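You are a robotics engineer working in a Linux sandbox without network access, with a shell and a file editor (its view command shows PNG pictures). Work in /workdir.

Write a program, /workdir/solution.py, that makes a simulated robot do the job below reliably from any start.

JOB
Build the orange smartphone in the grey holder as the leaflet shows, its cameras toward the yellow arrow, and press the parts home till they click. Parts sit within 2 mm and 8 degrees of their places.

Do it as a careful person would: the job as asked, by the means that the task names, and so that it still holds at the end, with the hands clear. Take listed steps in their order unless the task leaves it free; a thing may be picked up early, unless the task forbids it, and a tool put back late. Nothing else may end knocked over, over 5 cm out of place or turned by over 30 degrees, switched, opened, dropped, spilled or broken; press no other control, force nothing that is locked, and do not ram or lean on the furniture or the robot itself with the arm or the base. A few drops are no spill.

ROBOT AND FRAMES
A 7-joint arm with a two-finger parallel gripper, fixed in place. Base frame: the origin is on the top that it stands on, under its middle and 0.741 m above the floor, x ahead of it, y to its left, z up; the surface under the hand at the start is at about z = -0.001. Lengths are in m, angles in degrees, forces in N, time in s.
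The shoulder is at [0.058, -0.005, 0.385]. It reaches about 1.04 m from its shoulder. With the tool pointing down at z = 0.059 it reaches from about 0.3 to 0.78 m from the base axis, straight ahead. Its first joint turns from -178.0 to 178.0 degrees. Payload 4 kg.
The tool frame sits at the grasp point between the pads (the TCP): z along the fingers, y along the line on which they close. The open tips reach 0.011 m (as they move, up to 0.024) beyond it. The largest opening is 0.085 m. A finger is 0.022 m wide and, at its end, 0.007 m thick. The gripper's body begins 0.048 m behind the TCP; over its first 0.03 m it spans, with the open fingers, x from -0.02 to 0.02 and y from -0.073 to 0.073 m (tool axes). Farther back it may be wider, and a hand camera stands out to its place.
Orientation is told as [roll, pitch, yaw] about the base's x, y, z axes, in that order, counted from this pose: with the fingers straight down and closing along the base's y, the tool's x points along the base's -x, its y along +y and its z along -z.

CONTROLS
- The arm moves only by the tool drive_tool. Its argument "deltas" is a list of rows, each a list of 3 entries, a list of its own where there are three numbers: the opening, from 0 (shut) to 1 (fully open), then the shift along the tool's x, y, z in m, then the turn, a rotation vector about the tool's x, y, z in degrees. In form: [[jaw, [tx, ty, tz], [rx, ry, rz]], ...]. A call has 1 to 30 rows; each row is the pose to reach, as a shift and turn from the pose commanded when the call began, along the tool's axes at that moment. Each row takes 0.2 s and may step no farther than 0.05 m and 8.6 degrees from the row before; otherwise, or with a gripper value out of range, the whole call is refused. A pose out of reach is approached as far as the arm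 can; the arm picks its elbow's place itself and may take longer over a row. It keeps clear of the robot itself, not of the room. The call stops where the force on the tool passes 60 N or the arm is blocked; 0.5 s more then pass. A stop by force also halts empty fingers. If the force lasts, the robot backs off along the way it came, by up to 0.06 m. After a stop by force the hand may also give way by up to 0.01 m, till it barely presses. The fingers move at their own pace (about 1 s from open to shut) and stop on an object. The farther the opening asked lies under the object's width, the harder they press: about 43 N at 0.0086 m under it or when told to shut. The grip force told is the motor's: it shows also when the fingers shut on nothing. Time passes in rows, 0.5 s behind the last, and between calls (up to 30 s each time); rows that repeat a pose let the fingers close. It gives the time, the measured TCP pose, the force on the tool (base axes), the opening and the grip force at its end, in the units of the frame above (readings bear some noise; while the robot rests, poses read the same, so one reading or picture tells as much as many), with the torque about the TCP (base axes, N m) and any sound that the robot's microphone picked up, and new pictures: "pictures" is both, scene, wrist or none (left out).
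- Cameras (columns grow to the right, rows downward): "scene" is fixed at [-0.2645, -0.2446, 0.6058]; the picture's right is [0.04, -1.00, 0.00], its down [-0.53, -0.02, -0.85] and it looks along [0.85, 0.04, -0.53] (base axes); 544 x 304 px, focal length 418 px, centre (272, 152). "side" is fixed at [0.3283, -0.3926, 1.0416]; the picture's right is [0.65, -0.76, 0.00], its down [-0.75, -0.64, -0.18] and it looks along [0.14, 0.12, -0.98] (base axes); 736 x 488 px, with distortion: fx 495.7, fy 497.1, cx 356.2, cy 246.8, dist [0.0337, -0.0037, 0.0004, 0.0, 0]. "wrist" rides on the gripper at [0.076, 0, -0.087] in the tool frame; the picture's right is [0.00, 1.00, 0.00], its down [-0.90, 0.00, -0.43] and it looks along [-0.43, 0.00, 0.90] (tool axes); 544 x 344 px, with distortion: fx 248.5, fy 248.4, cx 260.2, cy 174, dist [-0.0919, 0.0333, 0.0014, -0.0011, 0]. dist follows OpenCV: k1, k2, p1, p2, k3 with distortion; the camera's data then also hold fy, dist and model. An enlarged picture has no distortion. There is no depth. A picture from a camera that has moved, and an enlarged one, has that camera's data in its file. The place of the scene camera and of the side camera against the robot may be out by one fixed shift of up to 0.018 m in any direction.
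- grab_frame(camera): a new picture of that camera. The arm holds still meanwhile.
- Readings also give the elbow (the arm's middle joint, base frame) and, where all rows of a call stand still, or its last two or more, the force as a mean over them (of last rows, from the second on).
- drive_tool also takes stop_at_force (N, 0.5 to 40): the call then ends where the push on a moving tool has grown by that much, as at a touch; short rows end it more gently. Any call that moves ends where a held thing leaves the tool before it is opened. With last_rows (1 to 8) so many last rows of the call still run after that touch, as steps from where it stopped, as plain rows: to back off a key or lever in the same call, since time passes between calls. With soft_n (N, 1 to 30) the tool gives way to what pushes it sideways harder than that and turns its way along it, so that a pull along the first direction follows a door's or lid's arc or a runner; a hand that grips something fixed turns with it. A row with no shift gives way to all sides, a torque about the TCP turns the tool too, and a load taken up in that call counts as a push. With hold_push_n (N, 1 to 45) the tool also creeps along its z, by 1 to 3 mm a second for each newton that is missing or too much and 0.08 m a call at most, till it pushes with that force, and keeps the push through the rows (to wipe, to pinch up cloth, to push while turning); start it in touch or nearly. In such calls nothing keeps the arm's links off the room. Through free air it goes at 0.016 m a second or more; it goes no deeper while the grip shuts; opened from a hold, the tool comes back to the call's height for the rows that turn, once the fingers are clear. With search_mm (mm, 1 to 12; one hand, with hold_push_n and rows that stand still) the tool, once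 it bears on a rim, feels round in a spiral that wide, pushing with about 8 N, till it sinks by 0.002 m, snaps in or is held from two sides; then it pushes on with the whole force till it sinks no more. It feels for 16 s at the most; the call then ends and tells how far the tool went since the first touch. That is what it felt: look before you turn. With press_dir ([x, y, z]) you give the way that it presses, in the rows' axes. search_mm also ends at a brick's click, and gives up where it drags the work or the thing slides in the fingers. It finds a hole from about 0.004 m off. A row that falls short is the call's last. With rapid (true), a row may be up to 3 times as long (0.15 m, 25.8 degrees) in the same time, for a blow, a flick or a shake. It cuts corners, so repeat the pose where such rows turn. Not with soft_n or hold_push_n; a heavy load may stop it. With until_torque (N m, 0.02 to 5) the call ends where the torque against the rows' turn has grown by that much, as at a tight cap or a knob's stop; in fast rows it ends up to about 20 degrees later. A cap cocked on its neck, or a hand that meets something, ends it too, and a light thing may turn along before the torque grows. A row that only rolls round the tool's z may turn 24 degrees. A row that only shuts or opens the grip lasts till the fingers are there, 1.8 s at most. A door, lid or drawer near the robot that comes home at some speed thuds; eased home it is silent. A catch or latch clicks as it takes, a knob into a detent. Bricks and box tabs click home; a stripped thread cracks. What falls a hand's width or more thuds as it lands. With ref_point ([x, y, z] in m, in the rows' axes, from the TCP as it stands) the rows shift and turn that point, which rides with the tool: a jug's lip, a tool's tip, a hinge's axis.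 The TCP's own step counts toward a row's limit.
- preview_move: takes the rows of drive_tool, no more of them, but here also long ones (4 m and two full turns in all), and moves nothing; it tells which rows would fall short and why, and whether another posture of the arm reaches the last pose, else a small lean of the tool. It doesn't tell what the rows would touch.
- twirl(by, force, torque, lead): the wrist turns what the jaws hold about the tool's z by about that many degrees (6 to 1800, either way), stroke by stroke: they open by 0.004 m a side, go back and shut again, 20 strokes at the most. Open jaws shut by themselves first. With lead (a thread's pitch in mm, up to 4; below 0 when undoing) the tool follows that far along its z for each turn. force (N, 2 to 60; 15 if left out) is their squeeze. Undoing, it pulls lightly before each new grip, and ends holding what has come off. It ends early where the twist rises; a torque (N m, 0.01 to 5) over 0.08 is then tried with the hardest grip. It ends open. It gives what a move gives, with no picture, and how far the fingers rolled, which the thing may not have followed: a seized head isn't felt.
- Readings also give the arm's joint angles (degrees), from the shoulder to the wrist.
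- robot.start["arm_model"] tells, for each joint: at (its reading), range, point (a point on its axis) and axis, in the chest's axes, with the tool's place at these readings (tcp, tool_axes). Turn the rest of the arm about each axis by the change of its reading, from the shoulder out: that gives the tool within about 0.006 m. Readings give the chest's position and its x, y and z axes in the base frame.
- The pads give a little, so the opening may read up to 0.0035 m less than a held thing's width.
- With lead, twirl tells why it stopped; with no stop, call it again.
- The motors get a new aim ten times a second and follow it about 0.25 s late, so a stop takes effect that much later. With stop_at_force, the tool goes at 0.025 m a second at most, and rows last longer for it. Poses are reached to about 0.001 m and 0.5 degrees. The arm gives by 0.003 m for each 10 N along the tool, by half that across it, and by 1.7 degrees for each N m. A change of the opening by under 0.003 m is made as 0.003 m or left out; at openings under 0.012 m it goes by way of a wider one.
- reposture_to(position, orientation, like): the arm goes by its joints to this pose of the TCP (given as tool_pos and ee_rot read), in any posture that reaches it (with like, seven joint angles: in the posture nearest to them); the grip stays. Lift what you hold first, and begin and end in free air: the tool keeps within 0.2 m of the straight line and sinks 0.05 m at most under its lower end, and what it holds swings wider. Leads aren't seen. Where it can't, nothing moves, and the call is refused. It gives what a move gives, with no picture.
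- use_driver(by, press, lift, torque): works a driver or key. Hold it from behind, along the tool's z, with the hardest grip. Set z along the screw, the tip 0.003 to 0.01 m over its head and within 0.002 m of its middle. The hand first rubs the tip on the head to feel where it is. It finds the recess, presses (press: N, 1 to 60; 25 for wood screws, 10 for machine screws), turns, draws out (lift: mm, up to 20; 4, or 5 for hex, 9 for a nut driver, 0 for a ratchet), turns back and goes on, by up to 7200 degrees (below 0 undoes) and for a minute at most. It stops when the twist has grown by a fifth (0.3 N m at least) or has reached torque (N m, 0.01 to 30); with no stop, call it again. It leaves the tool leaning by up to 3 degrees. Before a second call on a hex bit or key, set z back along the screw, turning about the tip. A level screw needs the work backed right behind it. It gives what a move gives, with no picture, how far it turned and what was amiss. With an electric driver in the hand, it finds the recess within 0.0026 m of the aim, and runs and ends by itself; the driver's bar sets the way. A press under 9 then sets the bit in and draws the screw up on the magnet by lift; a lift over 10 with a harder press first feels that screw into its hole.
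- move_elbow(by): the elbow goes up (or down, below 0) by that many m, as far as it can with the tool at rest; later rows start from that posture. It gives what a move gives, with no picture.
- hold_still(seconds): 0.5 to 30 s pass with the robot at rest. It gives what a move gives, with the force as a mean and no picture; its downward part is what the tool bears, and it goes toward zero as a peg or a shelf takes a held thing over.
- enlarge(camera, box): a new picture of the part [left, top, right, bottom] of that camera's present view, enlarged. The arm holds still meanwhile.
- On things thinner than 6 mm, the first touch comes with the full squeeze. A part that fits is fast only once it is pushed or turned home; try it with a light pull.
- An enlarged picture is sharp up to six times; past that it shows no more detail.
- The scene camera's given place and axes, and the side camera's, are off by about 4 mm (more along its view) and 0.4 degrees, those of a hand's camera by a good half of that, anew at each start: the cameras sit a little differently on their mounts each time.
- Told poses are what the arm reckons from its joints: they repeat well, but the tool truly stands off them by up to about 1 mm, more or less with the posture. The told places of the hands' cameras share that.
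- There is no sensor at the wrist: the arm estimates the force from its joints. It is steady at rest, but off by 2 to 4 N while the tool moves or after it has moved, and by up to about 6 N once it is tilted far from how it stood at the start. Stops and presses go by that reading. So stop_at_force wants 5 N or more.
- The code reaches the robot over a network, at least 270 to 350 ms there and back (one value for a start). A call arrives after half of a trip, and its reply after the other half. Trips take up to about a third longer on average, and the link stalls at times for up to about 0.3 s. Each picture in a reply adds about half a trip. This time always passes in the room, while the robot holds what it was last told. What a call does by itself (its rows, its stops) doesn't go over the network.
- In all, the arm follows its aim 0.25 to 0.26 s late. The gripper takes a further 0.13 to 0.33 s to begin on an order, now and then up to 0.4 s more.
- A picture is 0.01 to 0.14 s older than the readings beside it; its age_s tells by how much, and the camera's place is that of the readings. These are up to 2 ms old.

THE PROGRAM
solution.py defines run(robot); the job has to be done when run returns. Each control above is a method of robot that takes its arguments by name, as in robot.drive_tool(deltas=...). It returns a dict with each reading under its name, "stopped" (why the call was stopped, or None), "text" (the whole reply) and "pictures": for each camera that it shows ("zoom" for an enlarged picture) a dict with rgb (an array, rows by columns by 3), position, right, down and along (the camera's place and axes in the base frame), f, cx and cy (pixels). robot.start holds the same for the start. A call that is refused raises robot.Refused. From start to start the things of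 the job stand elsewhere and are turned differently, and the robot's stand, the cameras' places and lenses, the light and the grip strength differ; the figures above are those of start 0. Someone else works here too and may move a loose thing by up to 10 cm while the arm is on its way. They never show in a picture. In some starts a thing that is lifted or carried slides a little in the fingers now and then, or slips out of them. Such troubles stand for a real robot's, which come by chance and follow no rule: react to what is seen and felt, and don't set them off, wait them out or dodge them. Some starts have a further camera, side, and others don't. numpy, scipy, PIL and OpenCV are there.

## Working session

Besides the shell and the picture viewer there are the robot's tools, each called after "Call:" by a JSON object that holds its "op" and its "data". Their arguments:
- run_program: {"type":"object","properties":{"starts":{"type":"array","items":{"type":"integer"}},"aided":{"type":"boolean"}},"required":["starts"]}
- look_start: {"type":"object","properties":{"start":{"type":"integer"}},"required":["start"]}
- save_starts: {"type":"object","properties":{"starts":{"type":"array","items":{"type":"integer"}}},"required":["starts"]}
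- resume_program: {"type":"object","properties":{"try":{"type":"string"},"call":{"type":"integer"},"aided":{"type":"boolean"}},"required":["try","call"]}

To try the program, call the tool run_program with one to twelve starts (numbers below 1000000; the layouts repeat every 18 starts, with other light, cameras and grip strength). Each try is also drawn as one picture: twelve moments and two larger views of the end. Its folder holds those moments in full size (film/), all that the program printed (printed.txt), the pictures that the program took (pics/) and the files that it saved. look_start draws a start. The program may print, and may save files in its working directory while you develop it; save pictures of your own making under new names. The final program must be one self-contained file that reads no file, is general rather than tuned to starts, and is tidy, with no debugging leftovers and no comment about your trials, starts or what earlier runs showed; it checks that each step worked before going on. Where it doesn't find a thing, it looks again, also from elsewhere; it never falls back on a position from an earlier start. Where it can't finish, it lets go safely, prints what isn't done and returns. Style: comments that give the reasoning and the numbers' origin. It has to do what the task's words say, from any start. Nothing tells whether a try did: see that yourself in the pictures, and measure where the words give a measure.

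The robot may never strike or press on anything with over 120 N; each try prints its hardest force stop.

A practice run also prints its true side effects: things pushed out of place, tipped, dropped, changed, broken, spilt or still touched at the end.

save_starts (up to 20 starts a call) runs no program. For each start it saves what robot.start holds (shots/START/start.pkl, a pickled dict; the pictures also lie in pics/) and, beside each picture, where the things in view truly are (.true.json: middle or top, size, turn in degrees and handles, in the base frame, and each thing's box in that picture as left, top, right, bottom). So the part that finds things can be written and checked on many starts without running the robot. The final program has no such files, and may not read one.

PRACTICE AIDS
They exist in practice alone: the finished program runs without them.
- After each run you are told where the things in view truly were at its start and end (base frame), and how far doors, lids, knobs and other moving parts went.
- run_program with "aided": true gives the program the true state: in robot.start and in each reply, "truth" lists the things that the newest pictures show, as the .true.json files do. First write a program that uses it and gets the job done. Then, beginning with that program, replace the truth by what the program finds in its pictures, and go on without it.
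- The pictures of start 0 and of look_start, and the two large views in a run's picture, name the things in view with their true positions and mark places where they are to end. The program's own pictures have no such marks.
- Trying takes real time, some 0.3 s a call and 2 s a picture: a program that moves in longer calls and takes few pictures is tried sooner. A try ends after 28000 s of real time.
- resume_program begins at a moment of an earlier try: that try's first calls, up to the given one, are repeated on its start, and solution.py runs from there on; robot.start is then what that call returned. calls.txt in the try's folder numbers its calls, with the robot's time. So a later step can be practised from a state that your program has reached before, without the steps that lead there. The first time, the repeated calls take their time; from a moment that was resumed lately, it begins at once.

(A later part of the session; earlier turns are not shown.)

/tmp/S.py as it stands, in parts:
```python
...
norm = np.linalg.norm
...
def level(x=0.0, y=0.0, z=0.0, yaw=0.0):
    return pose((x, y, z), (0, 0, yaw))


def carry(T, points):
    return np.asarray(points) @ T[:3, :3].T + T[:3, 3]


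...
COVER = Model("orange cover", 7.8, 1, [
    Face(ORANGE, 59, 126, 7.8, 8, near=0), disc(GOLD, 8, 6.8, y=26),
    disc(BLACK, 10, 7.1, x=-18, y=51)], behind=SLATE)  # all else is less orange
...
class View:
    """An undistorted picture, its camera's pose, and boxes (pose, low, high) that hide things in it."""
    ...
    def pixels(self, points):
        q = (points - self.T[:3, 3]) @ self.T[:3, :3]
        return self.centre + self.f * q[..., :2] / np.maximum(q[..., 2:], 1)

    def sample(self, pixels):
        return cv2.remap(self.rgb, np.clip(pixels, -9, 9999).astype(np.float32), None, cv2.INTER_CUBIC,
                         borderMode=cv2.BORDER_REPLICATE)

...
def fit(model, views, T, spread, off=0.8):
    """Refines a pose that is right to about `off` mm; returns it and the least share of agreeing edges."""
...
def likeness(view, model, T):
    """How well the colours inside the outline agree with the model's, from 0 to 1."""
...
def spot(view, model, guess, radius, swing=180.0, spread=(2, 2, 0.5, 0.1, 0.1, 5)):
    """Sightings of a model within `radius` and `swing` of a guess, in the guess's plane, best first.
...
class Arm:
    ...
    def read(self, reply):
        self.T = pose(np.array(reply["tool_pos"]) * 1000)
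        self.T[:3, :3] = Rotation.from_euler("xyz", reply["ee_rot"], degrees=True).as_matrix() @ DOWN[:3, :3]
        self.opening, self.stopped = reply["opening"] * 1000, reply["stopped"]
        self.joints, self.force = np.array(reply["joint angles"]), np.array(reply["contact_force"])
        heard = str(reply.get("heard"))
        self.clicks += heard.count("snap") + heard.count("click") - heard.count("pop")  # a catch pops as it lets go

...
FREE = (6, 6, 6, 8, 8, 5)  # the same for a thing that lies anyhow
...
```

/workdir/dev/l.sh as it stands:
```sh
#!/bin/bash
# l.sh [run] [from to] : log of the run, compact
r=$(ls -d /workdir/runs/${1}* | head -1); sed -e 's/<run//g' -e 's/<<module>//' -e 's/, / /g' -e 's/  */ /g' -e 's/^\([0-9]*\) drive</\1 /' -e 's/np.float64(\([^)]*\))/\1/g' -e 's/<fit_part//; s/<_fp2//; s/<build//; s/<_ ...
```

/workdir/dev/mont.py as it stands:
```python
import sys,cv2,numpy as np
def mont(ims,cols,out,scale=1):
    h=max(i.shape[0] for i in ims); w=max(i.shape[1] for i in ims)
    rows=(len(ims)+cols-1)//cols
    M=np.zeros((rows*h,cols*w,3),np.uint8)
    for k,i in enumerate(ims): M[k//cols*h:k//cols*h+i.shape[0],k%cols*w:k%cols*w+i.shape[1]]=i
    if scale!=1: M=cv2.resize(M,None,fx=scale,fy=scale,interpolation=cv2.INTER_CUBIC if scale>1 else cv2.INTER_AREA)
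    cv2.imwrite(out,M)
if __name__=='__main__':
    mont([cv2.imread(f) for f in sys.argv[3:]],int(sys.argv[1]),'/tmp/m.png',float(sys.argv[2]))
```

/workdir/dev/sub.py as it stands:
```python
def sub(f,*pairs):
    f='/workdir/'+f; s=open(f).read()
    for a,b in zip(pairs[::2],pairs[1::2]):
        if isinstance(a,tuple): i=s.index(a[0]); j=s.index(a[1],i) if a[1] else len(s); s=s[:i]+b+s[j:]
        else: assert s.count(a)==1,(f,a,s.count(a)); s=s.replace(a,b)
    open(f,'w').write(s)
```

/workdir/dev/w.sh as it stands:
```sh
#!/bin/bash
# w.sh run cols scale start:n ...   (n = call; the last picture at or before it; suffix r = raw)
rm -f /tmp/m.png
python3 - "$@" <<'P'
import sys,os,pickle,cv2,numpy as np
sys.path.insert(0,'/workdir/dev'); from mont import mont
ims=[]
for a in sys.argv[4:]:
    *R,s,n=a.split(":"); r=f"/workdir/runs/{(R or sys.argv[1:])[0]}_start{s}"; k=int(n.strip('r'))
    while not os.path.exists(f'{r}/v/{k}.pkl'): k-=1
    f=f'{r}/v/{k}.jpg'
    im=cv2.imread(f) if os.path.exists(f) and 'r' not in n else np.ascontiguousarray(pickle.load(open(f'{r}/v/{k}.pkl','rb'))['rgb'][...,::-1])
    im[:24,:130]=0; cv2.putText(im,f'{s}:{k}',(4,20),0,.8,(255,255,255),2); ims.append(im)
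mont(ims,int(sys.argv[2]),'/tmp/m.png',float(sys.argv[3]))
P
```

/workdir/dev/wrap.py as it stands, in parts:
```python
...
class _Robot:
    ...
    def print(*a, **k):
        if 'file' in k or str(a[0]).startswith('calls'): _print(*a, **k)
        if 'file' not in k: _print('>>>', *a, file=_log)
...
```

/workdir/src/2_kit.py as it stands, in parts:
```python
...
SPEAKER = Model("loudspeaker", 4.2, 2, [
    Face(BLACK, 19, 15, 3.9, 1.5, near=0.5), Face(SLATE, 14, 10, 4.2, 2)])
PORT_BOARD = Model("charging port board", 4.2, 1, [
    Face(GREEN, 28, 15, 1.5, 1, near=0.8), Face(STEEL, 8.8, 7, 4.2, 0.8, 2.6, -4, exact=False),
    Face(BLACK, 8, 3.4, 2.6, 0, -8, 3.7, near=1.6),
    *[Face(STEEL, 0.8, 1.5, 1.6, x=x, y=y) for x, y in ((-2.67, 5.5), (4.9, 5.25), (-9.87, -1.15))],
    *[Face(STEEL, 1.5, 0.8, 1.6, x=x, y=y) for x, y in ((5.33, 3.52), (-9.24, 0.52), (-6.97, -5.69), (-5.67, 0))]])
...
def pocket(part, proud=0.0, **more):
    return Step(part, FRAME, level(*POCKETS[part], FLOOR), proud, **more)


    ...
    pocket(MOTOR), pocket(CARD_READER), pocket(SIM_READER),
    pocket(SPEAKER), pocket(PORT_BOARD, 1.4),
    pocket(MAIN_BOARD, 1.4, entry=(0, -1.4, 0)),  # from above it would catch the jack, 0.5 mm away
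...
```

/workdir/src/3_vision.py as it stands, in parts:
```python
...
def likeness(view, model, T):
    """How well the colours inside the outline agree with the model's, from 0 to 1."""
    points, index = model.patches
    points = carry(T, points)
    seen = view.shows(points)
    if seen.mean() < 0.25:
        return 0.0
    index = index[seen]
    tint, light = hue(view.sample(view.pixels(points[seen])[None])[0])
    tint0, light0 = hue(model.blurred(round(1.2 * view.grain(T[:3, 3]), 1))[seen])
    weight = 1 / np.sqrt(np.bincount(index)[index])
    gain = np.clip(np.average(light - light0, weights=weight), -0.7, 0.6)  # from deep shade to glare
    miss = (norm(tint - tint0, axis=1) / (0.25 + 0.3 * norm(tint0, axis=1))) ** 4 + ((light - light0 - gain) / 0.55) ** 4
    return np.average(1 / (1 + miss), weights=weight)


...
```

```bash
cd /workdir && python3 dev/s.py 040_start7 -q | cut -c1-300; dev/l.sh 040_start7 371 410 | cut -c1-170
```

```text
040_start7 SURVEY@10[] z0.7 z-4.6 SURVEY@84[]
371 charging : (y0 L4) !arm stopped in row 1: force on tool passed its limit a
383 charging : (y0 L4) tilt31@385 (y90 L4 aside'tip-25' d1) tilt32@391 (y90 L4 aside'tip-25' d1)
407 charging : (y90 s-8) !charging port board does not sit in fingers
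427 charging : (y90 s-8) !charging port board does not sit in fingers
443 charging : S@447 (y90 s-8) back@449 (y180 aside'tip0') back@451 (y180 aside'tip0') !fingers missed charging port board
459 charging : (y-90 s6 L65 aside'tip-57') back@462 (y0 aside'tip0') back@465 (y0 aside'tip0') !fingers missed charging port board
471 charging : (y-90 s6 L65 aside'tip-57') back@474 (y-90 L8 aside'tip8') back@476 (y-90 s-3 L8 aside'tip8') !fingers missed charging port board
487 charging : (y-90 s6 L65 aside'tip-57') back@489 (y0 s-20 aside'tip0') z0.8 DRAG S@616 (y-90 s8) back@618 (y180 s-3 L65 aside'tip-57') back@624
635 charging : (y90 s-8) !charging port board does not sit in fingers
652 charging : (y90 s-8) !charging port board does not sit in fingers
671 charging : !ies') !calls 671 real 2172 cpu 630
371 look<look_down_on<audit {box: [114 0 406 184]}
 # fit locate frame [371] [590.21 -188.98 16.16 -44.58 0.0] d [0.09 -0.18 0.0 -0.06 0.0]
 # RES ====== charging port board call 371 real 774
 # RES plan charging port board 0 [285.98 -63.9 -1.84 -54.37 0.0] (w 8.8 yaw 90 shift -7.5 lean 8 foot 0 turn 0 doubts 0)
372 follow<travel<travel<approach 17 t 692.1 [280.6 -69.4 64.5] [0.2 7.9 35.7] F [0.8 -1.4 1.7] o 38.9 0.1 [-6 45 6 142 -47 -2 -87] 
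373 look<examine<g<approach<pick {box: [210 167 312 232]}
 # readings 373 [(0.92 0 [287.47 -64.94 3.74 -53.79 1.51]) (0.92 0 [287.48 -64.94 3.73 -53.8 1.5])]
 # fit examine charging port board [373] [287.69 -64.78 3.15 -54.12 0.06] d [-0.01 0.27 -0.58] [-0.06 0. -0.33] share 0.99
 # RES examine 373 0 [287.69 -64.78 3.15 -54.12 0.0]
 # RES plan charging port board 0 [287.69 -64.78 3.15 -54.12 0.0] (w 15 yaw 0 shift 0.0 lean 4 foot 0 turn 0 doubts 0)
374 follow<travel<travel<approach 28 t 700.1 [314.1 -79.3 64.6] [0.4 5.2 -147.2] F [1.1 -1.8 1.1] o 44.9 0.0 [-13 45 13 144 47 -18 8] 
375 follow<travel<travel<approach 15 t 703.8 [288.5 -65.9 64.0] [0.1 4.3 -54.0] F [1.5 -1.4 0.6] o 44.9 0.0 [-2 46 24 143 81 -20 66] 
376 look<examine<g<approach<pick {box: [191 140 328 227]}
 # readings 376 [(0.88 0 [288.23 -65.27 1.18 -54.49 2.29]) (0.88 0 [288.21 -65.24 1.25 -54.5 2.26])]
 # fit examine charging port board [376] [287.94 -64.79 2.26 -54.46 0.03] d [-0.56 0.04 1.08] [-0.02 -0.03 0.03] share 0.98
 # RES examine 376 0 [287.94 -64.79 2.26 -54.46 0.0]
 # RES plan charging port board 0 [287.94 -64.79 2.26 -54.46 0.0] (w 15 yaw 0 shift 0.0 lean 4 foot 0 turn 0 doubts 0)
377 follow<pick 7 t 707.3 [288.9 -66.1 29.3] [-0.2 4.0 -54.5] F [0.0 -0.5 2.3] o 20.0 0.1 
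378 touch<pick 22 {stop_at_force: 6.0} t 710.6 [288.9 -65.9 20.8] [-0.1 4.0 -54.5] F [-0.5 -1.3 2.0] o 20.0 0.0 row 13 
 # fit pick charging port board [376] [287.68 -64.42 3.34 -54.27 0.03] d [ 0.02 0.01 -0. ] [-0.03 0.02 0.18] share 0.99
379 jog<settle<pick 6 t 712.6 [289.0 -66.0 26.5] [-0.2 4.0 -54.5] F [-0.3 -1.0 0.4] o 20.0 0.1 
380 grip<pick 1 t 714.0 [289.0 -66.1 26.5] [-0.2 4.0 -54.5] F [-0.1 -1.0 0.5] o 16.8 0.1 
381 grip<pick 1 t 716.1 [291.3 -64.8 34.1] [0.3 3.9 -54.5] F [3.8 -0.2 5.3] o 4.8 32.3 row 1: the force on the tool passed its {stops so far: 1 the hardest at 60 N}
>>> the arm stopped in row 1: the force on the tool passed its limit at 60 N (the readings are from after the stop); the commanded pose is now the measured one
382 grip<recover<attempt 1 t 717.5 [290.4 -65.7 33.4] [-0.1 4.1 -54.6] F [0.0 -1.9 1.9] o 20.0 0.1 {stops so far: 1 the hardest at 60 N}
383 follow<move<recover<attempt 4 t 719.1 [289.7 -64.9 64.9] [-0.1 4.0 -54.6] F [-0.2 -0.7 1.2] o 20.0 0.1 {stops so far: 1 the hardest at 60 N}
 # RES ====== charging port board call 383 real 794
 # RES plan charging port board 0 [287.68 -64.42 3.34 -54.27 0.0] (w 15 yaw 0 shift 0.0 lean 4 foot 0 turn 0 doubts 0)
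384 follow<travel<travel<approach 6 t 721.8 [288.7 -66.2 63.5] [-0.1 4.1 -54.1] F [0.3 -0.6 -0.1] o 44.9 0.0 [-3 46 23 143 79 -19 67] {stops so far: 1 the hardest at 60 N
385 look<examine<g<approach<pick {box: [191 139 329 226]}
 # readings 385 [(0.77 0 [298.25 -57.86 -0.92 -70.67 30.84]) (0.77 0 [298.27 -57.87 -0.98 -70.72 30.87])]
386 follow<move<examine 5 t 731.0 [314.9 -102.8 63.8] [-0.1 4.1 -54.1] F [-0.5 -0.6 1.5] o 44.9 0.1 {stops so far: 1 the hardest at 60 N}
387 look<examine<g<approach<pick {box: [190 50 373 166]}
388 follow<move<examine 5 t 733.2 [289.0 -66.1 63.6] [-0.1 4.1 -54.1] F [0.5 -2.0 0.7] o 44.9 0.1 {stops so far: 1 the hardest at 60 N}
 # fit <genexpr> charging port board [385 387] [297.85 -57.52 0.3 -70.17 31.1] d [-0.37 -0.85 0.96] [-0.33 0.56 0.46] share 0.92
 # fit <genexpr> charging port board [385 387] [297.85 -57.52 0.29 -70.17 31.06] d [-0.38 -0.88 0.99] [-0.28 0.62 0.49] share 0.92
 # fit <genexpr> charging port board [385 387] [297.84 -57.51 0.32 -70.16 31.1] d [-0.34 -0.75 0.86] [-0.43 0.4 0.39] share 0.92
 # RES examine 385 0 [297.85 -57.52 0.3 -70.17 31.1]
 # RES plan charging port board 0 [297.85 -57.52 0.3 -70.17 31.1] (w 28 yaw 90 shift 0.0 lean 4 foot 0 turn tip-25 doubts 1)
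389 follow<travel<travel<approach 28 t 740.9 [324.8 -66.8 63.7] [-2.4 4.4 124.3] F [0.7 -0.6 -0.3] o 58.0 0.1 [-12 45 1 144 -3 -14 -40] {stops so far: 1 the hardest at 60
390 follow<travel<travel<approach 16 t 744.8 [298.7 -54.4 64.5] [-3.7 4.1 21.8] F [0.2 -1.6 0.8] o 58.0 0.0 [-10 45 -5 143 -56 -11 -96] {stops so far: 1 the hardest at 60
391 look<examine<g<approach<pick {box: [211 150 313 214]}
 # readings 391 [(0.82 0 [297.66 -57.9 0.35 -69.94 31.7])]
392 follow<move<examine 5 t 748.3 [340.4 -38.4 64.3] [-3.7 4.1 21.8] F [0.6 -0.7 1.7] o 58.0 0.1 {stops so far: 1 the hardest at 60 N}
393 look<examine<g<approach<pick {box: [206 76 320 148]}
394 follow<move<examine 5 t 750.5 [299.2 -54.3 65.0] [-3.7 4.1 21.8] F [0.7 -1.8 0.5] o 58.0 0.0 {stops so far: 1 the hardest at 60 N}
 # fit <genexpr> charging port board [391 393] [297.61 -57.92 0.47 -69.96 31.74] d [ 0. -0.11 0.07] [-0.05 0.08 -0.01] share 0.94
 # RES examine 391 0 [297.61 -57.92 0.47 -69.96 31.74]
 # RES plan charging port board 0 [297.61 -57.92 0.47 -69.96 31.74] (w 28 yaw 90 shift 0.0 lean 4 foot 0 turn tip-25 doubts 1)
395 follow<pick 7 t 753.5 [298.7 -55.8 24.7] [-3.7 4.1 21.8] F [1.0 -0.4 1.1] o 32.9 0.1 {stops so far: 1 the hardest at 60 N}
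396 touch<pick 22 {stop_at_force: 6.0} t 755.9 [299.0 -55.7 21.0] [-3.6 4.1 21.8] F [-0.7 -2.2 3.5] o 32.9 0.0 row 8y {stops so far: 1 the hardest at 60 N}
397 jog<settle<pick 6 t 757.8 [299.0 -55.7 21.5] [-3.7 4.1 21.8] F [-0.4 -0.5 0.5] o 32.9 0.0 {stops so far: 1 the hardest at 60 N}
398 jog<settle<pick 6 t 759.8 [298.9 -55.7 22.5] [-3.7 4.1 21.8] F [0.0 -0.1 1.3] o 32.9 0.0 {stops so far: 1 the hardest at 60 N}
399 jog<settle<pick 6 t 761.8 [298.9 -55.6 22.0] [-3.7 4.1 21.8] F [0.5 -0.6 2.7] o 32.9 0.0 {stops so far: 1 the hardest at 60 N}
400 grip<pick 1 t 763.2 [298.9 -55.6 22.0] [-3.7 4.1 21.8] F [0.6 -0.4 2.6] o 29.9 0.0 {stops so far: 1 the hardest at 60 N}
401 grip<pick 1 t 765.1 [298.9 -55.6 22.0] [-3.7 4.1 21.8] F [0.7 -0.6 2.9] o 28.1 41.7 {stops so far: 1 the hardest at 60 N}
402 pick<attempt 9 t 767.7 [299.4 -55.7 63.9] [-3.7 4.1 21.8] F [0.9 -0.3 0.3] o 28.1 43.1 {stops so far: 1 the hardest at 60 N}
403 follow<travel<lay_aside 17 t 772.6 [286.9 -214.1 64.1] [0.2 -25.2 13.2] F [-0.8 -1.8 -0.3] o 28.1 42.7 [-93 58 -34 140 -11 -14 -82] {stops so far: 1 the hardest at 60
404 follow<move<travel<lay_aside 4 t 774.1 [286.3 -213.3 32.5] [0.1 -25.1 12.7] F [-0.2 -2.3 0.8] o 28.1 42.1 [-92 64 -32 139 -10 -20 -81] {stops so far: 1 the hardest at
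405 touch<lay_aside 25 {stop_at_force: 6.0} t 778.8 [286.0 -213.1 18.0] [0.1 -25.1 12.7] F [1.1 -2.2 1.1] o 28.1 42.0 row 20 {stops so far: 1 the hardest at 60 N}
406 grip<let_go<lay_aside 1 t 780.2 [286.1 -213.0 17.9] [0.1 -25.1 12.7] F [1.2 -2.1 0.6] o 31.5 0.0 {stops so far: 1 the hardest at 60 N}
407 let_go<lay_aside 5 t 782.0 [286.2 -213.3 36.3] [0.1 -25.1 12.7] F [0.6 -1.2 -0.4] o 31.5 0.0 {stops so far: 1 the hardest at 60 N}
 # RES ====== charging port board call 407 real 840
 # RES plan charging port board 0 [294.57 -211.41 -1.86 -77.05 2.32] (w 8.8 yaw 90 shift -7.5 lean 0 foot 0 turn tip-2 doubts 0)
408 follow<travel<travel<approach 13 t 785.4 [285.1 -215.9 64.4] [-0.1 -0.1 12.9] F [-0.2 -1.0 0.7] o 38.9 0.0 [-42 44 3 133 -35 4 -88] {stops so far: 1 the hardest at 60
409 look<examine<g<approach<pick {box: [214 159 312 220]}
 # readings 409 [(0.89 0 [295.97 -210.83 -7.42 -78.33 1.55]) (0.89 0 [295.95 -210.83 -7.39 -78.32 1.58])]
 # fit examine charging port board [409] [296.37 -210.7 -8.19 -78.6 0.05] d [-0.04 0.42 -0.77] [-0.05 0. -0.27] share 0.98
 # RES examine 409 0 [296.18 -210.75 -7.84 -78.6 0.0]
 # RES plan charging port board 0 [296.18 -210.75 -7.84 -78.6 0.0] (w 8.8 yaw 90 shift -7.5 lean 0 foot 0 turn 0 doubts 0)
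410 follow<pick 7 t 789.1 [284.8 -216.3 20.5] [-0.1 0.4 11.6] F [-0.4 -1.7 1.7] o 13.6 0.0 {stops so far: 1 the hardest at 60 N}
```

```bash
cd /workdir && dev/l.sh 040_start7 411 440 | sed 's/{stops so.*//' | cut -c1-170; dev/l.sh 040_start7 640 648 | sed 's/{stops so.*//' | cut -c1-170;  dev/w.sh 040 2 0.6 7:420 7:438 7:646 7:664
```

```text
411 touch<pick 22 {stop_at_force: 6.0} t 791.2 [285.1 -216.3 17.9] [-0.1 0.4 11.6] F [1.1 -1.1 2.2] o 13.6 0.1 row 7y 
 # fit pick charging port board [409] [296.14 -210.77 -7.78 -78.57 0.07] d [ 0.01 -0.01 -0. ] [-0.07 0.01 0.03] share 0.98
412 jog<settle<pick 8 t 793.6 [284.8 -215.4 17.9] [-0.1 0.4 11.6] F [0.4 -1.0 1.0] o 13.6 0.0 
413 jog<settle<pick 8 t 796.0 [284.8 -215.3 17.9] [-0.1 0.4 11.6] F [-0.5 -1.1 0.0] o 13.6 0.0 
414 jog<settle<pick 8 t 798.4 [285.4 -215.6 17.9] [-0.1 0.4 11.6] F [0.2 -1.7 1.0] o 13.6 0.1 
415 grip<pick 1 t 799.8 [285.4 -215.6 17.9] [-0.1 0.4 11.6] F [0.6 -1.7 1.1] o 9.7 0.2 
416 rise<pick 4 t 801.4 [285.5 -215.7 17.5] [-0.2 0.2 11.6] F [-0.4 -1.3 10.5] o 9.7 0.3 
417 grip<pick 1 t 803.0 [285.5 -215.7 17.6] [-0.2 0.0 11.7] F [-0.9 -0.2 11.9] o 8.7 35.0 
418 pick<attempt 10 t 805.7 [286.0 -215.3 60.6] [-0.2 0.1 11.6] F [1.0 -1.4 0.0] o 8.7 34.4 
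419 follow<travel<travel<place 14 t 809.3 [541.0 -227.7 63.1] [0.1 0.3 45.4] F [0.9 -1.0 0.7] o 8.7 35.0 [-15 56 17 89 -22 39 -92] 
420 follow<move<travel<travel 4 t 810.9 [541.8 -227.6 54.6] [-0.3 0.6 45.8] F [0.5 -0.6 1.1] o 8.7 34.4 [-15 57 17 89 -22 38 -92] 
421 look<place<attempt {box: [189 171 343 268]}
 # spot charging port board 421 [(0.32 [549.97 -219.31 28.88 -44.04 0.32])] 0.0s
>>> the charging port board does not sit in the fingers
422 follow<move<recover<attempt 4 t 812.9 [542.3 -227.0 66.7] [-0.3 0.6 45.8] F [-0.8 -0.8 0.2] o 8.7 34.6 
423 follow<travel<lay_aside<recover 9 t 818.0 [448.9 -211.3 65.1] [0.1 -0.2 53.0] F [1.3 -1.6 1.5] o 8.7 34.3 [-21 49 12 108 -22 25 -78] 
424 follow<move<travel<lay_aside 4 t 819.6 [447.9 -211.9 32.0] [-0.1 0.2 53.1] F [-0.2 -0.8 0.9] o 8.7 34.4 [-22 53 10 108 -23 21 -77] 
425 touch<lay_aside<recover<attempt 25 {stop_at_force: 6.0} t 824.0 [449.0 -211.8 18.0] [-0.1 0.2 53.1] F [0.0 -0.6 1.2] o 8.7 34.5 row 18 
426 grip<let_go<lay_aside<recover 1 t 825.2 [449.0 -211.8 18.0] [-0.1 0.2 53.1] F [0.5 -0.8 0.9] o 12.4 0.1 
427 let_go<lay_aside<recover<attempt 5 t 827.0 [449.0 -211.7 31.0] [-0.1 0.2 53.1] F [0.7 -1.2 0.9] o 12.4 0.1 
 # RES ====== charging port board call 427 real 875
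 # RES plan charging port board 0 [453.9 -200.99 -7.64 -37.07 0.2] (w 8.8 yaw 90 shift -7.5 lean 0 foot 0 turn 0 doubts 0)
428 follow<travel<travel<approach 6 t 829.1 [448.6 -212.3 64.7] [0.2 -0.2 53.1] F [0.4 -1.2 1.4] o 38.4 0.3 [-20 49 12 108 -22 26 -78] 
429 look<examine<g<approach<pick {box: [215 158 311 218]}
 # readings 429 [(0.89 0 [454.21 -201.2 -7.02 -36.9 1.4]) (0.89 0 [454.22 -201.19 -7.04 -36.91 1.39])]
 # fit examine charging port board [429] [454.38 -200.94 -7.58 -37.03 0.09] d [-0.02 0.31 -0.56] [-0.09 -0. -0.13] share 0.95
 # RES examine 429 0 [454.38 -200.94 -7.58 -37.03 0.0]
 # RES plan charging port board 0 [454.38 -200.94 -7.58 -37.03 0.0] (w 8.8 yaw 90 shift -7.5 lean 0 foot 0 turn 0 doubts 0)
430 follow<pick 7 t 832.4 [449.7 -210.8 20.3] [-0.3 0.2 52.6] F [1.6 -0.5 1.3] o 13.6 0.0 
431 touch<pick 22 {stop_at_force: 6.0} t 834.5 [450.1 -211.0 17.8] [-0.2 0.2 52.6] F [1.7 -1.3 1.9] o 13.6 0.1 row 7y 
 # fit pick charging port board [429] [454.49 -200.79 -7.88 -37.02 0.08] d [-0. 0.01 0. ] [-0.08 -0.01 0.01] share 0.95
432 jog<settle<pick 8 t 836.8 [449.0 -211.2 17.9] [-0.3 0.2 52.6] F [0.1 -1.9 1.0] o 13.6 0.1 
433 jog<settle<pick 8 t 839.2 [449.6 -211.1 18.0] [-0.3 0.2 52.6] F [0.2 -1.5 1.2] o 13.6 0.0 
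434 grip<pick 1 t 840.7 [449.6 -211.1 18.0] [-0.3 0.2 52.6] F [-0.2 -1.8 2.3] o 10.3 0.2 
435 rise<pick 4 t 842.2 [449.8 -211.3 17.7] [-0.2 0.1 52.6] F [-1.9 -0.9 9.7] o 10.3 0.2 
436 grip<pick 1 t 843.8 [450.4 -211.7 17.8] [-0.3 -0.1 52.6] F [-0.5 -0.9 9.2] o 9.2 27.8 
437 pick<attempt 10 t 846.6 [449.7 -211.5 59.8] [0.0 0.3 52.6] F [-0.1 -2.2 0.2] o 9.2 27.3 
438 follow<travel<travel<place 9 t 849.2 [541.2 -226.1 64.4] [-0.2 0.1 45.4] F [-1.0 -1.3 0.9] o 9.2 27.4 [-14 56 19 89 -25 39 -90] 
439 follow<move<travel<travel 4 t 850.7 [541.9 -226.4 55.4] [-0.2 0.1 44.9] F [1.3 -0.9 1.9] o 9.2 27.3 [-14 57 19 89 -26 38 -90] 
440 look<place<attempt {box: [187 168 340 265]}
 # spot charging port board 440 [(0.26 [549.25 -219.18 29.55 -45.76 0.46])] 0.0s
>>> the charging port board does not sit in the fingers
640 grip<pick 1 t 1677.7 [475.7 -191.3 18.0] [0.1 0.1 148.2] F [-0.7 -1.6 1.7] o 9.7 0.0 
641 rise<pick 4 t 1679.3 [475.9 -191.3 17.8] [0.1 0.2 148.2] F [-1.6 -0.6 9.7] o 9.7 0.1 
642 grip<pick 1 t 1680.9 [476.0 -191.4 18.0] [0.0 0.2 148.3] F [-1.3 -0.4 10.3] o 9.2 35.1 
643 pick<attempt 10 t 1683.7 [474.9 -191.1 59.7] [0.1 0.2 148.2] F [-1.4 -1.6 0.1] o 9.2 34.4 
644 follow<travel<travel<place 18 t 1688.0 [542.1 -227.3 64.0] [0.3 0.0 45.7] F [0.1 -1.5 1.0] o 9.2 34.9 [-27 55 -2 88 3 37 -111] 
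645 follow<move<travel<travel 4 t 1689.6 [541.3 -227.3 55.1] [0.3 0.0 45.3] F [-0.5 -2.2 1.3] o 9.2 35.6 [-27 56 -2 88 2 36 -111] 
646 look<place<attempt {box: [188 170 340 267]}
>>> the charging port board does not sit in the fingers
647 follow<move<recover<attempt 4 t 1691.6 [541.8 -227.6 67.1] [0.3 0.0 45.3] F [0.6 -1.4 1.0] o 9.2 35.4 
648 follow<travel<lay_aside<recover 9 t 1700.9 [449.0 -211.6 64.9] [0.0 0.2 53.0] F [1.1 -0.1 0.0] o 9.2 34.9 [-31 49 -3 107 7 24 -104] 
```

View /tmp/m.png

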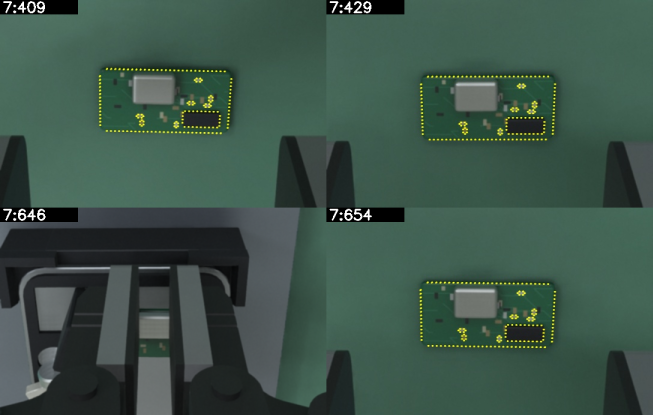

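```bash
cd /workdir && python3 dev/s.py 040_start17 -q | cut -c1-300; dev/l.sh 040_start17 701 745 | sed 's/{stops so.*//' | cut -c1-170
```

```text
040_start17 SURVEY@5[] z0.2 z-2.5 SURVEY@121[]
574 battery: (y-90) !arm stopped in row 12: held thing left tool; comma
584 battery: S@588 (y-90) tilt5@590 (y-90 aside'tip1')
701 orange co: SWING S@712 (y90 s-62 L-12) !orange cover is not where it was
715 orange co: S@719 (y90 s-62 L-12) !orange cover is not where it was
722 orange co: S@738 (y90 s-44 L-12) !orange cover is not where it was
741 orange co: S@828 (y90 s-62 L-12) !orange cover is not where it was
831 orange co: S@920 (y90 s-62 L-12) !orange cover is not where it was
923 orange co: !orange cover is not in sight
1014 orange co: !orange cover is not in sight
1096 orange co: !orange cover is not in sight
1179 orange co: !orange cover is not in sight
1264 orange co: !                                                        ^^^^^^^^^^ !calls 1341 real 2701 cpu 609
701 look<look_down_on<audit {box: [113 0 405 184]}
 # fit locate frame [701] [576.68 3.64 14.46 -33.31 0.0] d [0.01 -0.14 0.0 -0.07 0.0]
 # RES ====== orange cover call 701 real 1409
 # RES plan orange cover 0 [862.87 -120.14 -9.54 -163.59 0.0] None
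702 follow<travel<travel<swing 23 t 1348.6 [894.7 -61.4 63.0] [0.0 25.0 175.6] F [-0.7 1.0 1.9] o 0.0 35.0 [-5 80 -3 32 4 43 -2] 
703 follow<move<travel<travel 4 t 1350.2 [894.5 -60.7 32.9] [0.0 25.1 176.1] F [-0.6 1.0 1.8] o 0.0 34.9 [-5 83 -3 31 3 42 -1] 
704 touch<swing<g<approach 27 {stop_at_force: 6.0} t 1355.6 [894.9 -60.8 16.4] [0.0 25.0 176.1] F [0.6 0.1 2.5] o 0.0 35.1 row 23 
705 rise<swing<g<approach 4 t 1357.2 [895.0 -60.6 20.6] [0.0 25.0 176.1] F [-0.3 0.0 -0.4] o 0.0 34.8 
706 swing<g<approach<pick 17 {stop_at_force: 12} t 1361.3 [843.0 -76.0 20.7] [0.0 25.0 176.1] F [0.9 0.7 0.3] o 0.0 34.6 
707 follow<move<swing 5 t 1363.1 [842.6 -76.0 62.7] [0.0 25.0 176.1] F [-0.8 0.2 1.0] o 0.0 35.1 
 # RES swing
708 follow<travel<oversee<tiles 28 t 1369.6 [731.5 -96.4 309.5] [0.2 0.0 -105.3] F [0.1 -0.4 0.9] o 0.0 34.8 [-10 60 -10 26 9 94 81] 
709 follow<travel<oversee<tiles 4 t 1371.2 [722.2 -99.5 309.7] [0.1 0.0 -98.5] F [0.0 1.0 -0.4] o 0.0 35.0 [-11 58 -11 31 9 92 87] 
710 look<oversee<tiles<search {box: [0 0 544 344]}
711 look<tiles<search<g<approach {box: [212 0 525 198]}
712 look<search<g<approach<pick {box: [245 59 421 170]}
 # readings 712 [(0.82 0 [840.28 -135.71 -8.9 -146.71 2.21]) (0.81 0 [840.29 -135.72 -8.95 -146.71 2.18])]
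 # RES search 712 [840.57 -136.03 -10.04 -146.71 0.0] cpu 132
 # RES plan orange cover 0 [840.57 -136.03 -10.04 -146.71 0.0] (w 59 yaw 90 shift -61.5 lean -12 foot 0 turn 0 doubts 0)
713 follow<travel<travel<approach 12 t 1378.4 [804.6 -81.5 61.9] [-0.1 -11.8 -56.7] F [-0.6 -0.1 0.0] o 85.1 0.2 [-5 79 -10 29 22 66 119] 
714 look<examine<g<approach<pick {box: [147 138 372 280]}
 # readings 714 []
>>> the orange cover is not where it was
715 follow<move<recover<attempt 4 t 1382.5 [805.0 -82.2 74.5] [-0.1 -11.8 -56.7] F [0.9 1.2 0.2] o 85.1 0.1 
 # RES ====== orange cover call 715 real 1440
716 follow<travel<oversee<tiles 17 t 1386.7 [719.6 -114.3 310.3] [0.1 0.1 -100.0] F [1.3 0.5 -0.6] o 0.0 35.2 [-13 58 -12 31 10 92 87] 
717 look<oversee<tiles<search {box: [0 0 544 344]}
718 look<tiles<search {box: [196 0 511 198]}
719 look<search {box: [244 46 425 161]}
 # readings 719 [(0.86 0 [840.27 -135.91 -9.48 -146.78 1.75]) (0.86 0 [840.26 -135.9 -9.44 -146.77 1.78])]
 # RES search 719 [840.41 -136.04 -10.04 -146.78 0.0] cpu 135
 # RES plan orange cover 0 [840.41 -136.04 -10.04 -146.78 0.0] (w 59 yaw 90 shift -61.5 lean -12 foot 0 turn 0 doubts 0)
720 follow<travel<travel<approach 12 t 1393.7 [804.6 -82.7 61.3] [-0.2 -12.1 -56.8] F [-0.5 -0.7 1.4] o 85.1 0.1 [-5 79 -11 30 23 66 118] 
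721 look<examine<g<approach<pick {box: [148 137 374 280]}
 # readings 721 []
>>> the orange cover is not where it was
722 follow<move<recover<attempt 4 t 1397.7 [804.2 -82.5 73.8] [-0.1 -12.1 -56.8] F [0.7 0.9 0.2] o 85.1 0.0 
 # RES ====== orange cover call 722 real 1456
723 follow<travel<oversee<tiles 17 t 1401.9 [720.4 -115.6 310.5] [-0.2 -0.1 -99.6] F [0.9 1.6 -0.2] o 0.0 35.5 [-13 59 -13 29 12 93 87] 
724 look<oversee<tiles<search {box: [0 0 544 344]}
725 look<tiles<search {box: [197 0 511 198]}
726 look<search {box: [244 45 426 160]}
 # readings 726 [(0.86 0 [840.07 -135.46 -9.6 -146.77 1.74]) (0.86 0 [840.06 -135.46 -9.56 -146.76 1.8])]
727 look<search {box: [232 31 421 151]}
 # readings 727 [(0.86 0 [839.92 -135.36 -9.05 -146.75 1.98]) (0.86 0 [839.93 -135.36 -9.09 -146.75 1.96])]
728 look<search {box: [308 161 402 221]}
 # readings 728 []
729 look<search {box: [363 134 469 201]}
 # readings 729 []
730 look<tiles<search {box: [157 0 479 203]}
731 look<search {box: [303 164 397 224]}
 # readings 731 []
732 look<tiles<search {box: [84 0 367 178]}
733 look<search {box: [273 59 382 128]}
 # readings 733 [(0.7 1 [840.35 -135.8 -10.2 -146.72 1.98]) (0.7 1 [840.34 -135.81 -10.16 -146.74 2.08])]
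734 follow<travel<oversee<tiles 7 t 1420.6 [709.3 -161.6 309.3] [0.2 0.2 -103.9] F [0.5 0.0 1.5] o 0.0 35.1 [-17 58 -13 31 11 91 87] 
735 look<oversee<tiles<search {box: [0 0 544 344]}
736 look<tiles<search {box: [228 0 544 199]}
737 look<tiles<search {box: [34 14 352 215]}
738 look<search {box: [251 11 367 85]}
 # readings 738 []
 # RES search 738 [840.18 -135.56 -10.04 -146.77 0.0] cpu 154
 # RES plan orange cover 0 [840.18 -135.56 -10.04 -146.77 0.0] (w 59 yaw 90 shift -44.0 lean -12 foot 0 turn 0 doubts 0)
739 follow<travel<travel<approach 13 t 1431.1 [814.7 -97.4 62.8] [-0.1 -12.0 -57.2] F [-0.9 -0.6 1.6] o 85.1 0.1 [-5 83 -12 22 23 70 121] 
740 look<examine<g<approach<pick {box: [133 108 386 268]}
 # readings 740 []
>>> the orange cover is not where it was
741 follow<move<recover<attempt 4 t 1435.3 [814.9 -97.1 74.6] [-0.1 -12.0 -57.2] F [0.3 0.0 0.1] o 85.1 0.0 
 # RES ====== orange cover call 741 real 1509
742 follow<travel<oversee<tiles 17 t 1439.5 [720.2 -115.3 310.4] [0.2 -0.1 -99.8] F [1.0 0.8 -1.6] o 0.0 35.0 [-14 58 -16 30 14 92 86] 
743 look<oversee<tiles<search {box: [0 0 544 344]}
744 look<tiles<search {box: [196 0 509 197]}
745 look<search {box: [243 45 425 160]}
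 # readings 745 [(0.86 0 [840.39 -136.1 -9.33 -146.83 1.64]) (0.86 0 [840.37 -136.08 -9.3 -146.83 1.63])]
```

```bash
cd /workdir && dev/w.sh 040 2 0.7 17:712 17:714 17:740 17:710
```

```text
(no output)
```

View /tmp/m.png

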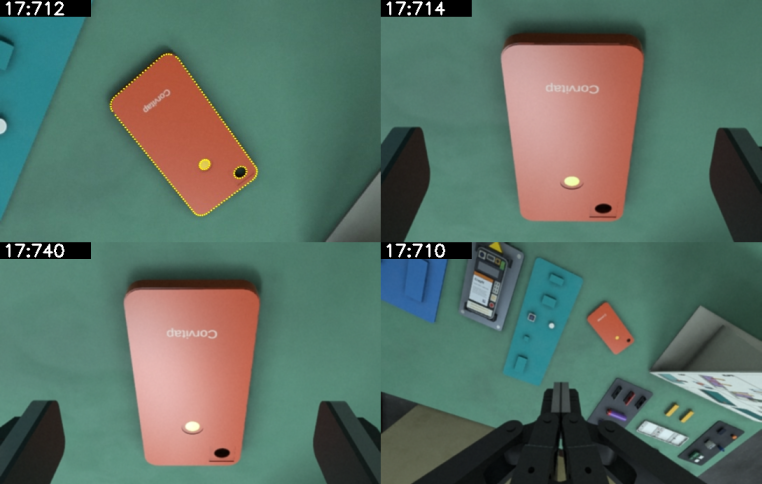

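```bash
cd /workdir/dev && cat load.py && cat > /tmp/t1.py <<'E'
exec(open('/workdir/dev/load.py').read())
import pickle
def V(r,n):
    d=pickle.load(open(f'/workdir/runs/{r}/v/{n}.pkl','rb')); v=View.__new__(View); v.__dict__=d; v.rgb=d['rgb'].astype(np.float32); return v
T=level(840.4,-136,-10,-146.75)
for n in (714,721,740):
    v=V('040_start17',n)
    R,sh=fit(COVER,[v],T,FREE,3)
    print(n,R[:3,3].round(1),round(sh,2),round(likeness(v,COVER,R),2),[round(s.score,2) for s in spot(v,COVER,T,16,spread=FREE)])
    p,i=COVER.patches; c=v.sample(v.pixels(carry(R,p))[None])[0]; o=np.argsort(p[:,1]); print(c[o][::40].round())
E
python3 /tmp/t1.py
```

```text
import glob,sys,types,pickle,json,time
sys.path.insert(0,'/workdir/dev')
from mont import mont
open('/tmp/S.py','w').write(''.join(open(f).read() for f in sorted(glob.glob('/workdir/src/*.py'))))
sys.path.insert(0,'/tmp')
from S import *
np.set_printoptions(precision=2,suppress=True,linewidth=200)
def show(T): return np.r_[T[:3,3],yaw_of(T),tilt_of(T)].round(1)
def truth(i):
    T={}
    for f in glob.glob(f'/workdir/shots/{i}/pics/*.true.json'):
        for t in json.load(open(f))['things']: T[t['name']]=t
    return T
def view(run,n):
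    d=pickle.load(open(sorted(glob.glob(f'/workdir/runs/{run}*'))[0]+f'/v/{n}.pkl','rb')); v=View.__new__(View); v.__dict__=d; v.rgb=v.rgb.astype(np.float32); return v
def overlay(v,items,scale=2):
    im=cv2.resize(np.ascontiguousarray(v.rgb[...,::-1].astype(np.uint8)),None,fx=scale,fy=scale,interpolation=cv2.INTER_CUBIC)
    for model,T in items:
        P=carry(T,edges_of(model,T,v.T[:3,3])[0])
        for p in v.pixels(P)[v.shows(P)]: cv2.circle(im,tuple(int(round(((x+.5)*scale-.5)*16)) for x in p),14,(0,255,255),-1,cv2.LINE_AA,4)
    return im
714 [ 839.7 -134.3   -9.7] 0.98 0.34 [np.float64(0.34), np.float64(0.33)]
[[176.  92.  74.]
 [198. 141. 131.]
 [205. 151. 142.]
 [204. 147. 138.]
 [186. 105.  87.]
 [186. 102.  82.]
 [196. 129. 116.]]
721 [ 839.7 -134.5   -9.6] 0.97 0.34 [np.float64(0.34), np.float64(0.33)]
[[195. 103.  81.]
 [220. 154. 144.]
 [228. 167. 158.]
 [229. 165. 156.]
 [208. 117.  97.]
 [207. 113.  91.]
 [219. 143. 129.]]
740 [ 839.6 -134.3   -9.5] 0.98 0.33 [np.float64(0.34), np.float64(0.32)]
[[183.  91.  70.]
 [199. 134. 122.]
 [217. 155. 146.]
 [219. 157. 148.]
 [204. 116.  96.]
 [199. 109.  89.]
 [218. 151. 138.]]
```

```bash
cd /workdir
python3 - <<'E'
exec(open('dev/sub.py').read())
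sub('src/3_vision.py','''    weight = 1 / np.sqrt(np.bincount(index)[index])
''','''    fading = np.maximum(norm(tint, axis=1), 0.55) / np.maximum(norm(tint0, axis=1), 0.55)
    tint0 *= np.minimum(fading, 1)[:, None]  # glare washes a strong colour out, but not to grey
    weight = 1 / np.sqrt(np.bincount(index)[index])
''')
sub('src/2_kit.py','pocket(SPEAKER), pocket(PORT_BOARD, 1.4),','pocket(PORT_BOARD, 1.4), pocket(SPEAKER),')
E
python3 /tmp/t1.py | grep '^7'; cat dev/conf.py; cat dev/a.py
```

```text
714 [ 839.7 -134.3   -9.7] 0.98 0.75 [np.float64(0.73), np.float64(0.66)]
721 [ 839.7 -134.5   -9.6] 0.97 0.75 [np.float64(0.73), np.float64(0.67)]
740 [ 839.6 -134.3   -9.5] 0.98 0.74 [np.float64(0.73), np.float64(0.66)]
# survey confusion: conf.py RUN start... : for every survey picture, true and false scores of each part
from load import *
import re,collections
from multiprocessing import Pool
cv2.setNumThreads(1)
KEY={'frame':'frame','headphone jack':'jack','earpiece':'earpiece','front camera':'front camera','rear camera':'rear camera','vibration motor':'motor','memory card reader':'card reader','sim reader':'sim reader','loudspeaker':'loudspeaker','charging port board':'charging','main board':'main board','large shield':'large shield','small shield':'small shield','battery':'battery','wide bracket':'wide board','narrow bracket':'narrow antenna','orange cover':'orange phone cover','fingerprint sensor':'finger','camera glass':'glass'}
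def truths(s):
    T=truth(s); out={}
    for st in STEPS:
        for n,t in T.items():
            if KEY[st.part.name] in n: out[st.part.name]=level(t['centre'][0]*1000,t['centre'][1]*1000,t['foot_top_z'][0]*1000,t['yaw'])
    B=out['battery']; out.setdefault('camera glass',B@level(-10,130)); out.setdefault('fingerprint sensor',B@level(38,130))
    out.setdefault('vibration motor',out['frame']@level(-74,0))
    return out
def work(a):
    run,s=a; tr=truths(s); R=collections.defaultdict(lambda:([],[],[]))
    for l in open(f'/workdir/runs/{run}_start{s}/log.txt'):
        m=re.match(r'(\d+) look<_look2<(tiles<)?survey',l)
        if not m: continue
        v=view(f'{run}_start{s}',m[1]); z=tr['battery'][2,3]
        for st in STEPS:
            p=st.part
            if p.size.max()>30: continue
            for n,T in tr.items():
                if v.shows(carry(T,p.corners(2))).all() and n not in('frame','orange cover','battery'):
                    S=spot(v,p,flattened(T),10,spread=AFAR); sc=round(S[0].score*100) if S else 0
                    if n==p.name: R[p.name][0 if m[2] else 1].append(sc)
                    elif sc>45: R[p.name][2].append(f'{n[:5]}{sc}{"" if m[2] else "z"}')
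    return dict(R)
if __name__=='__main__':
    Rs=Pool(2).map(work,[(sys.argv[1],int(s)) for s in sys.argv[2:]])
    for st in STEPS:
        n=st.part.name
        if n in Rs[0]: print(n[:12],'tile',[sorted(R[n][0])[-2:] for R in Rs if n in R],'zoom',[sorted(R[n][1])[-1:] for R in Rs if n in R],'false',*sorted(sum([R[n][2] for R in Rs if n in R],[]),key=lambda x:-int(x[5:7]))[:6])
from recon import *
ims=[]
for s in (3,5,9,7):
  t=time.time(); job=recon('033',s,200); b=job.bench; print(len(b.overviews),round(time.time()-t,1),end=' ')
  P=lattice(job.at[HOLDER],150,2).reshape(-1,3); d=b.depths(P,None).reshape(301,301); ims.append(cv2.applyColorMap(np.clip(np.sqrt(np.maximum(d,0))*50,0,255).astype(np.uint8),cv2.COLORMAP_JET))
  for st in STEPS:
    if st.part in job.at and st.base in job.at and st.part is not WIDE_BRACKET:
      b.note(st.part,st.part,job.at[st.part]); h=job.plan(st); print(h and f'{round(yaw_of(h.grip.T))}{"" if h.direct else "a"}',end=' '); b.note(st.part,st.part,job.seat(st))
  print()
mont(ims,4,'/tmp/m.png',1)
```

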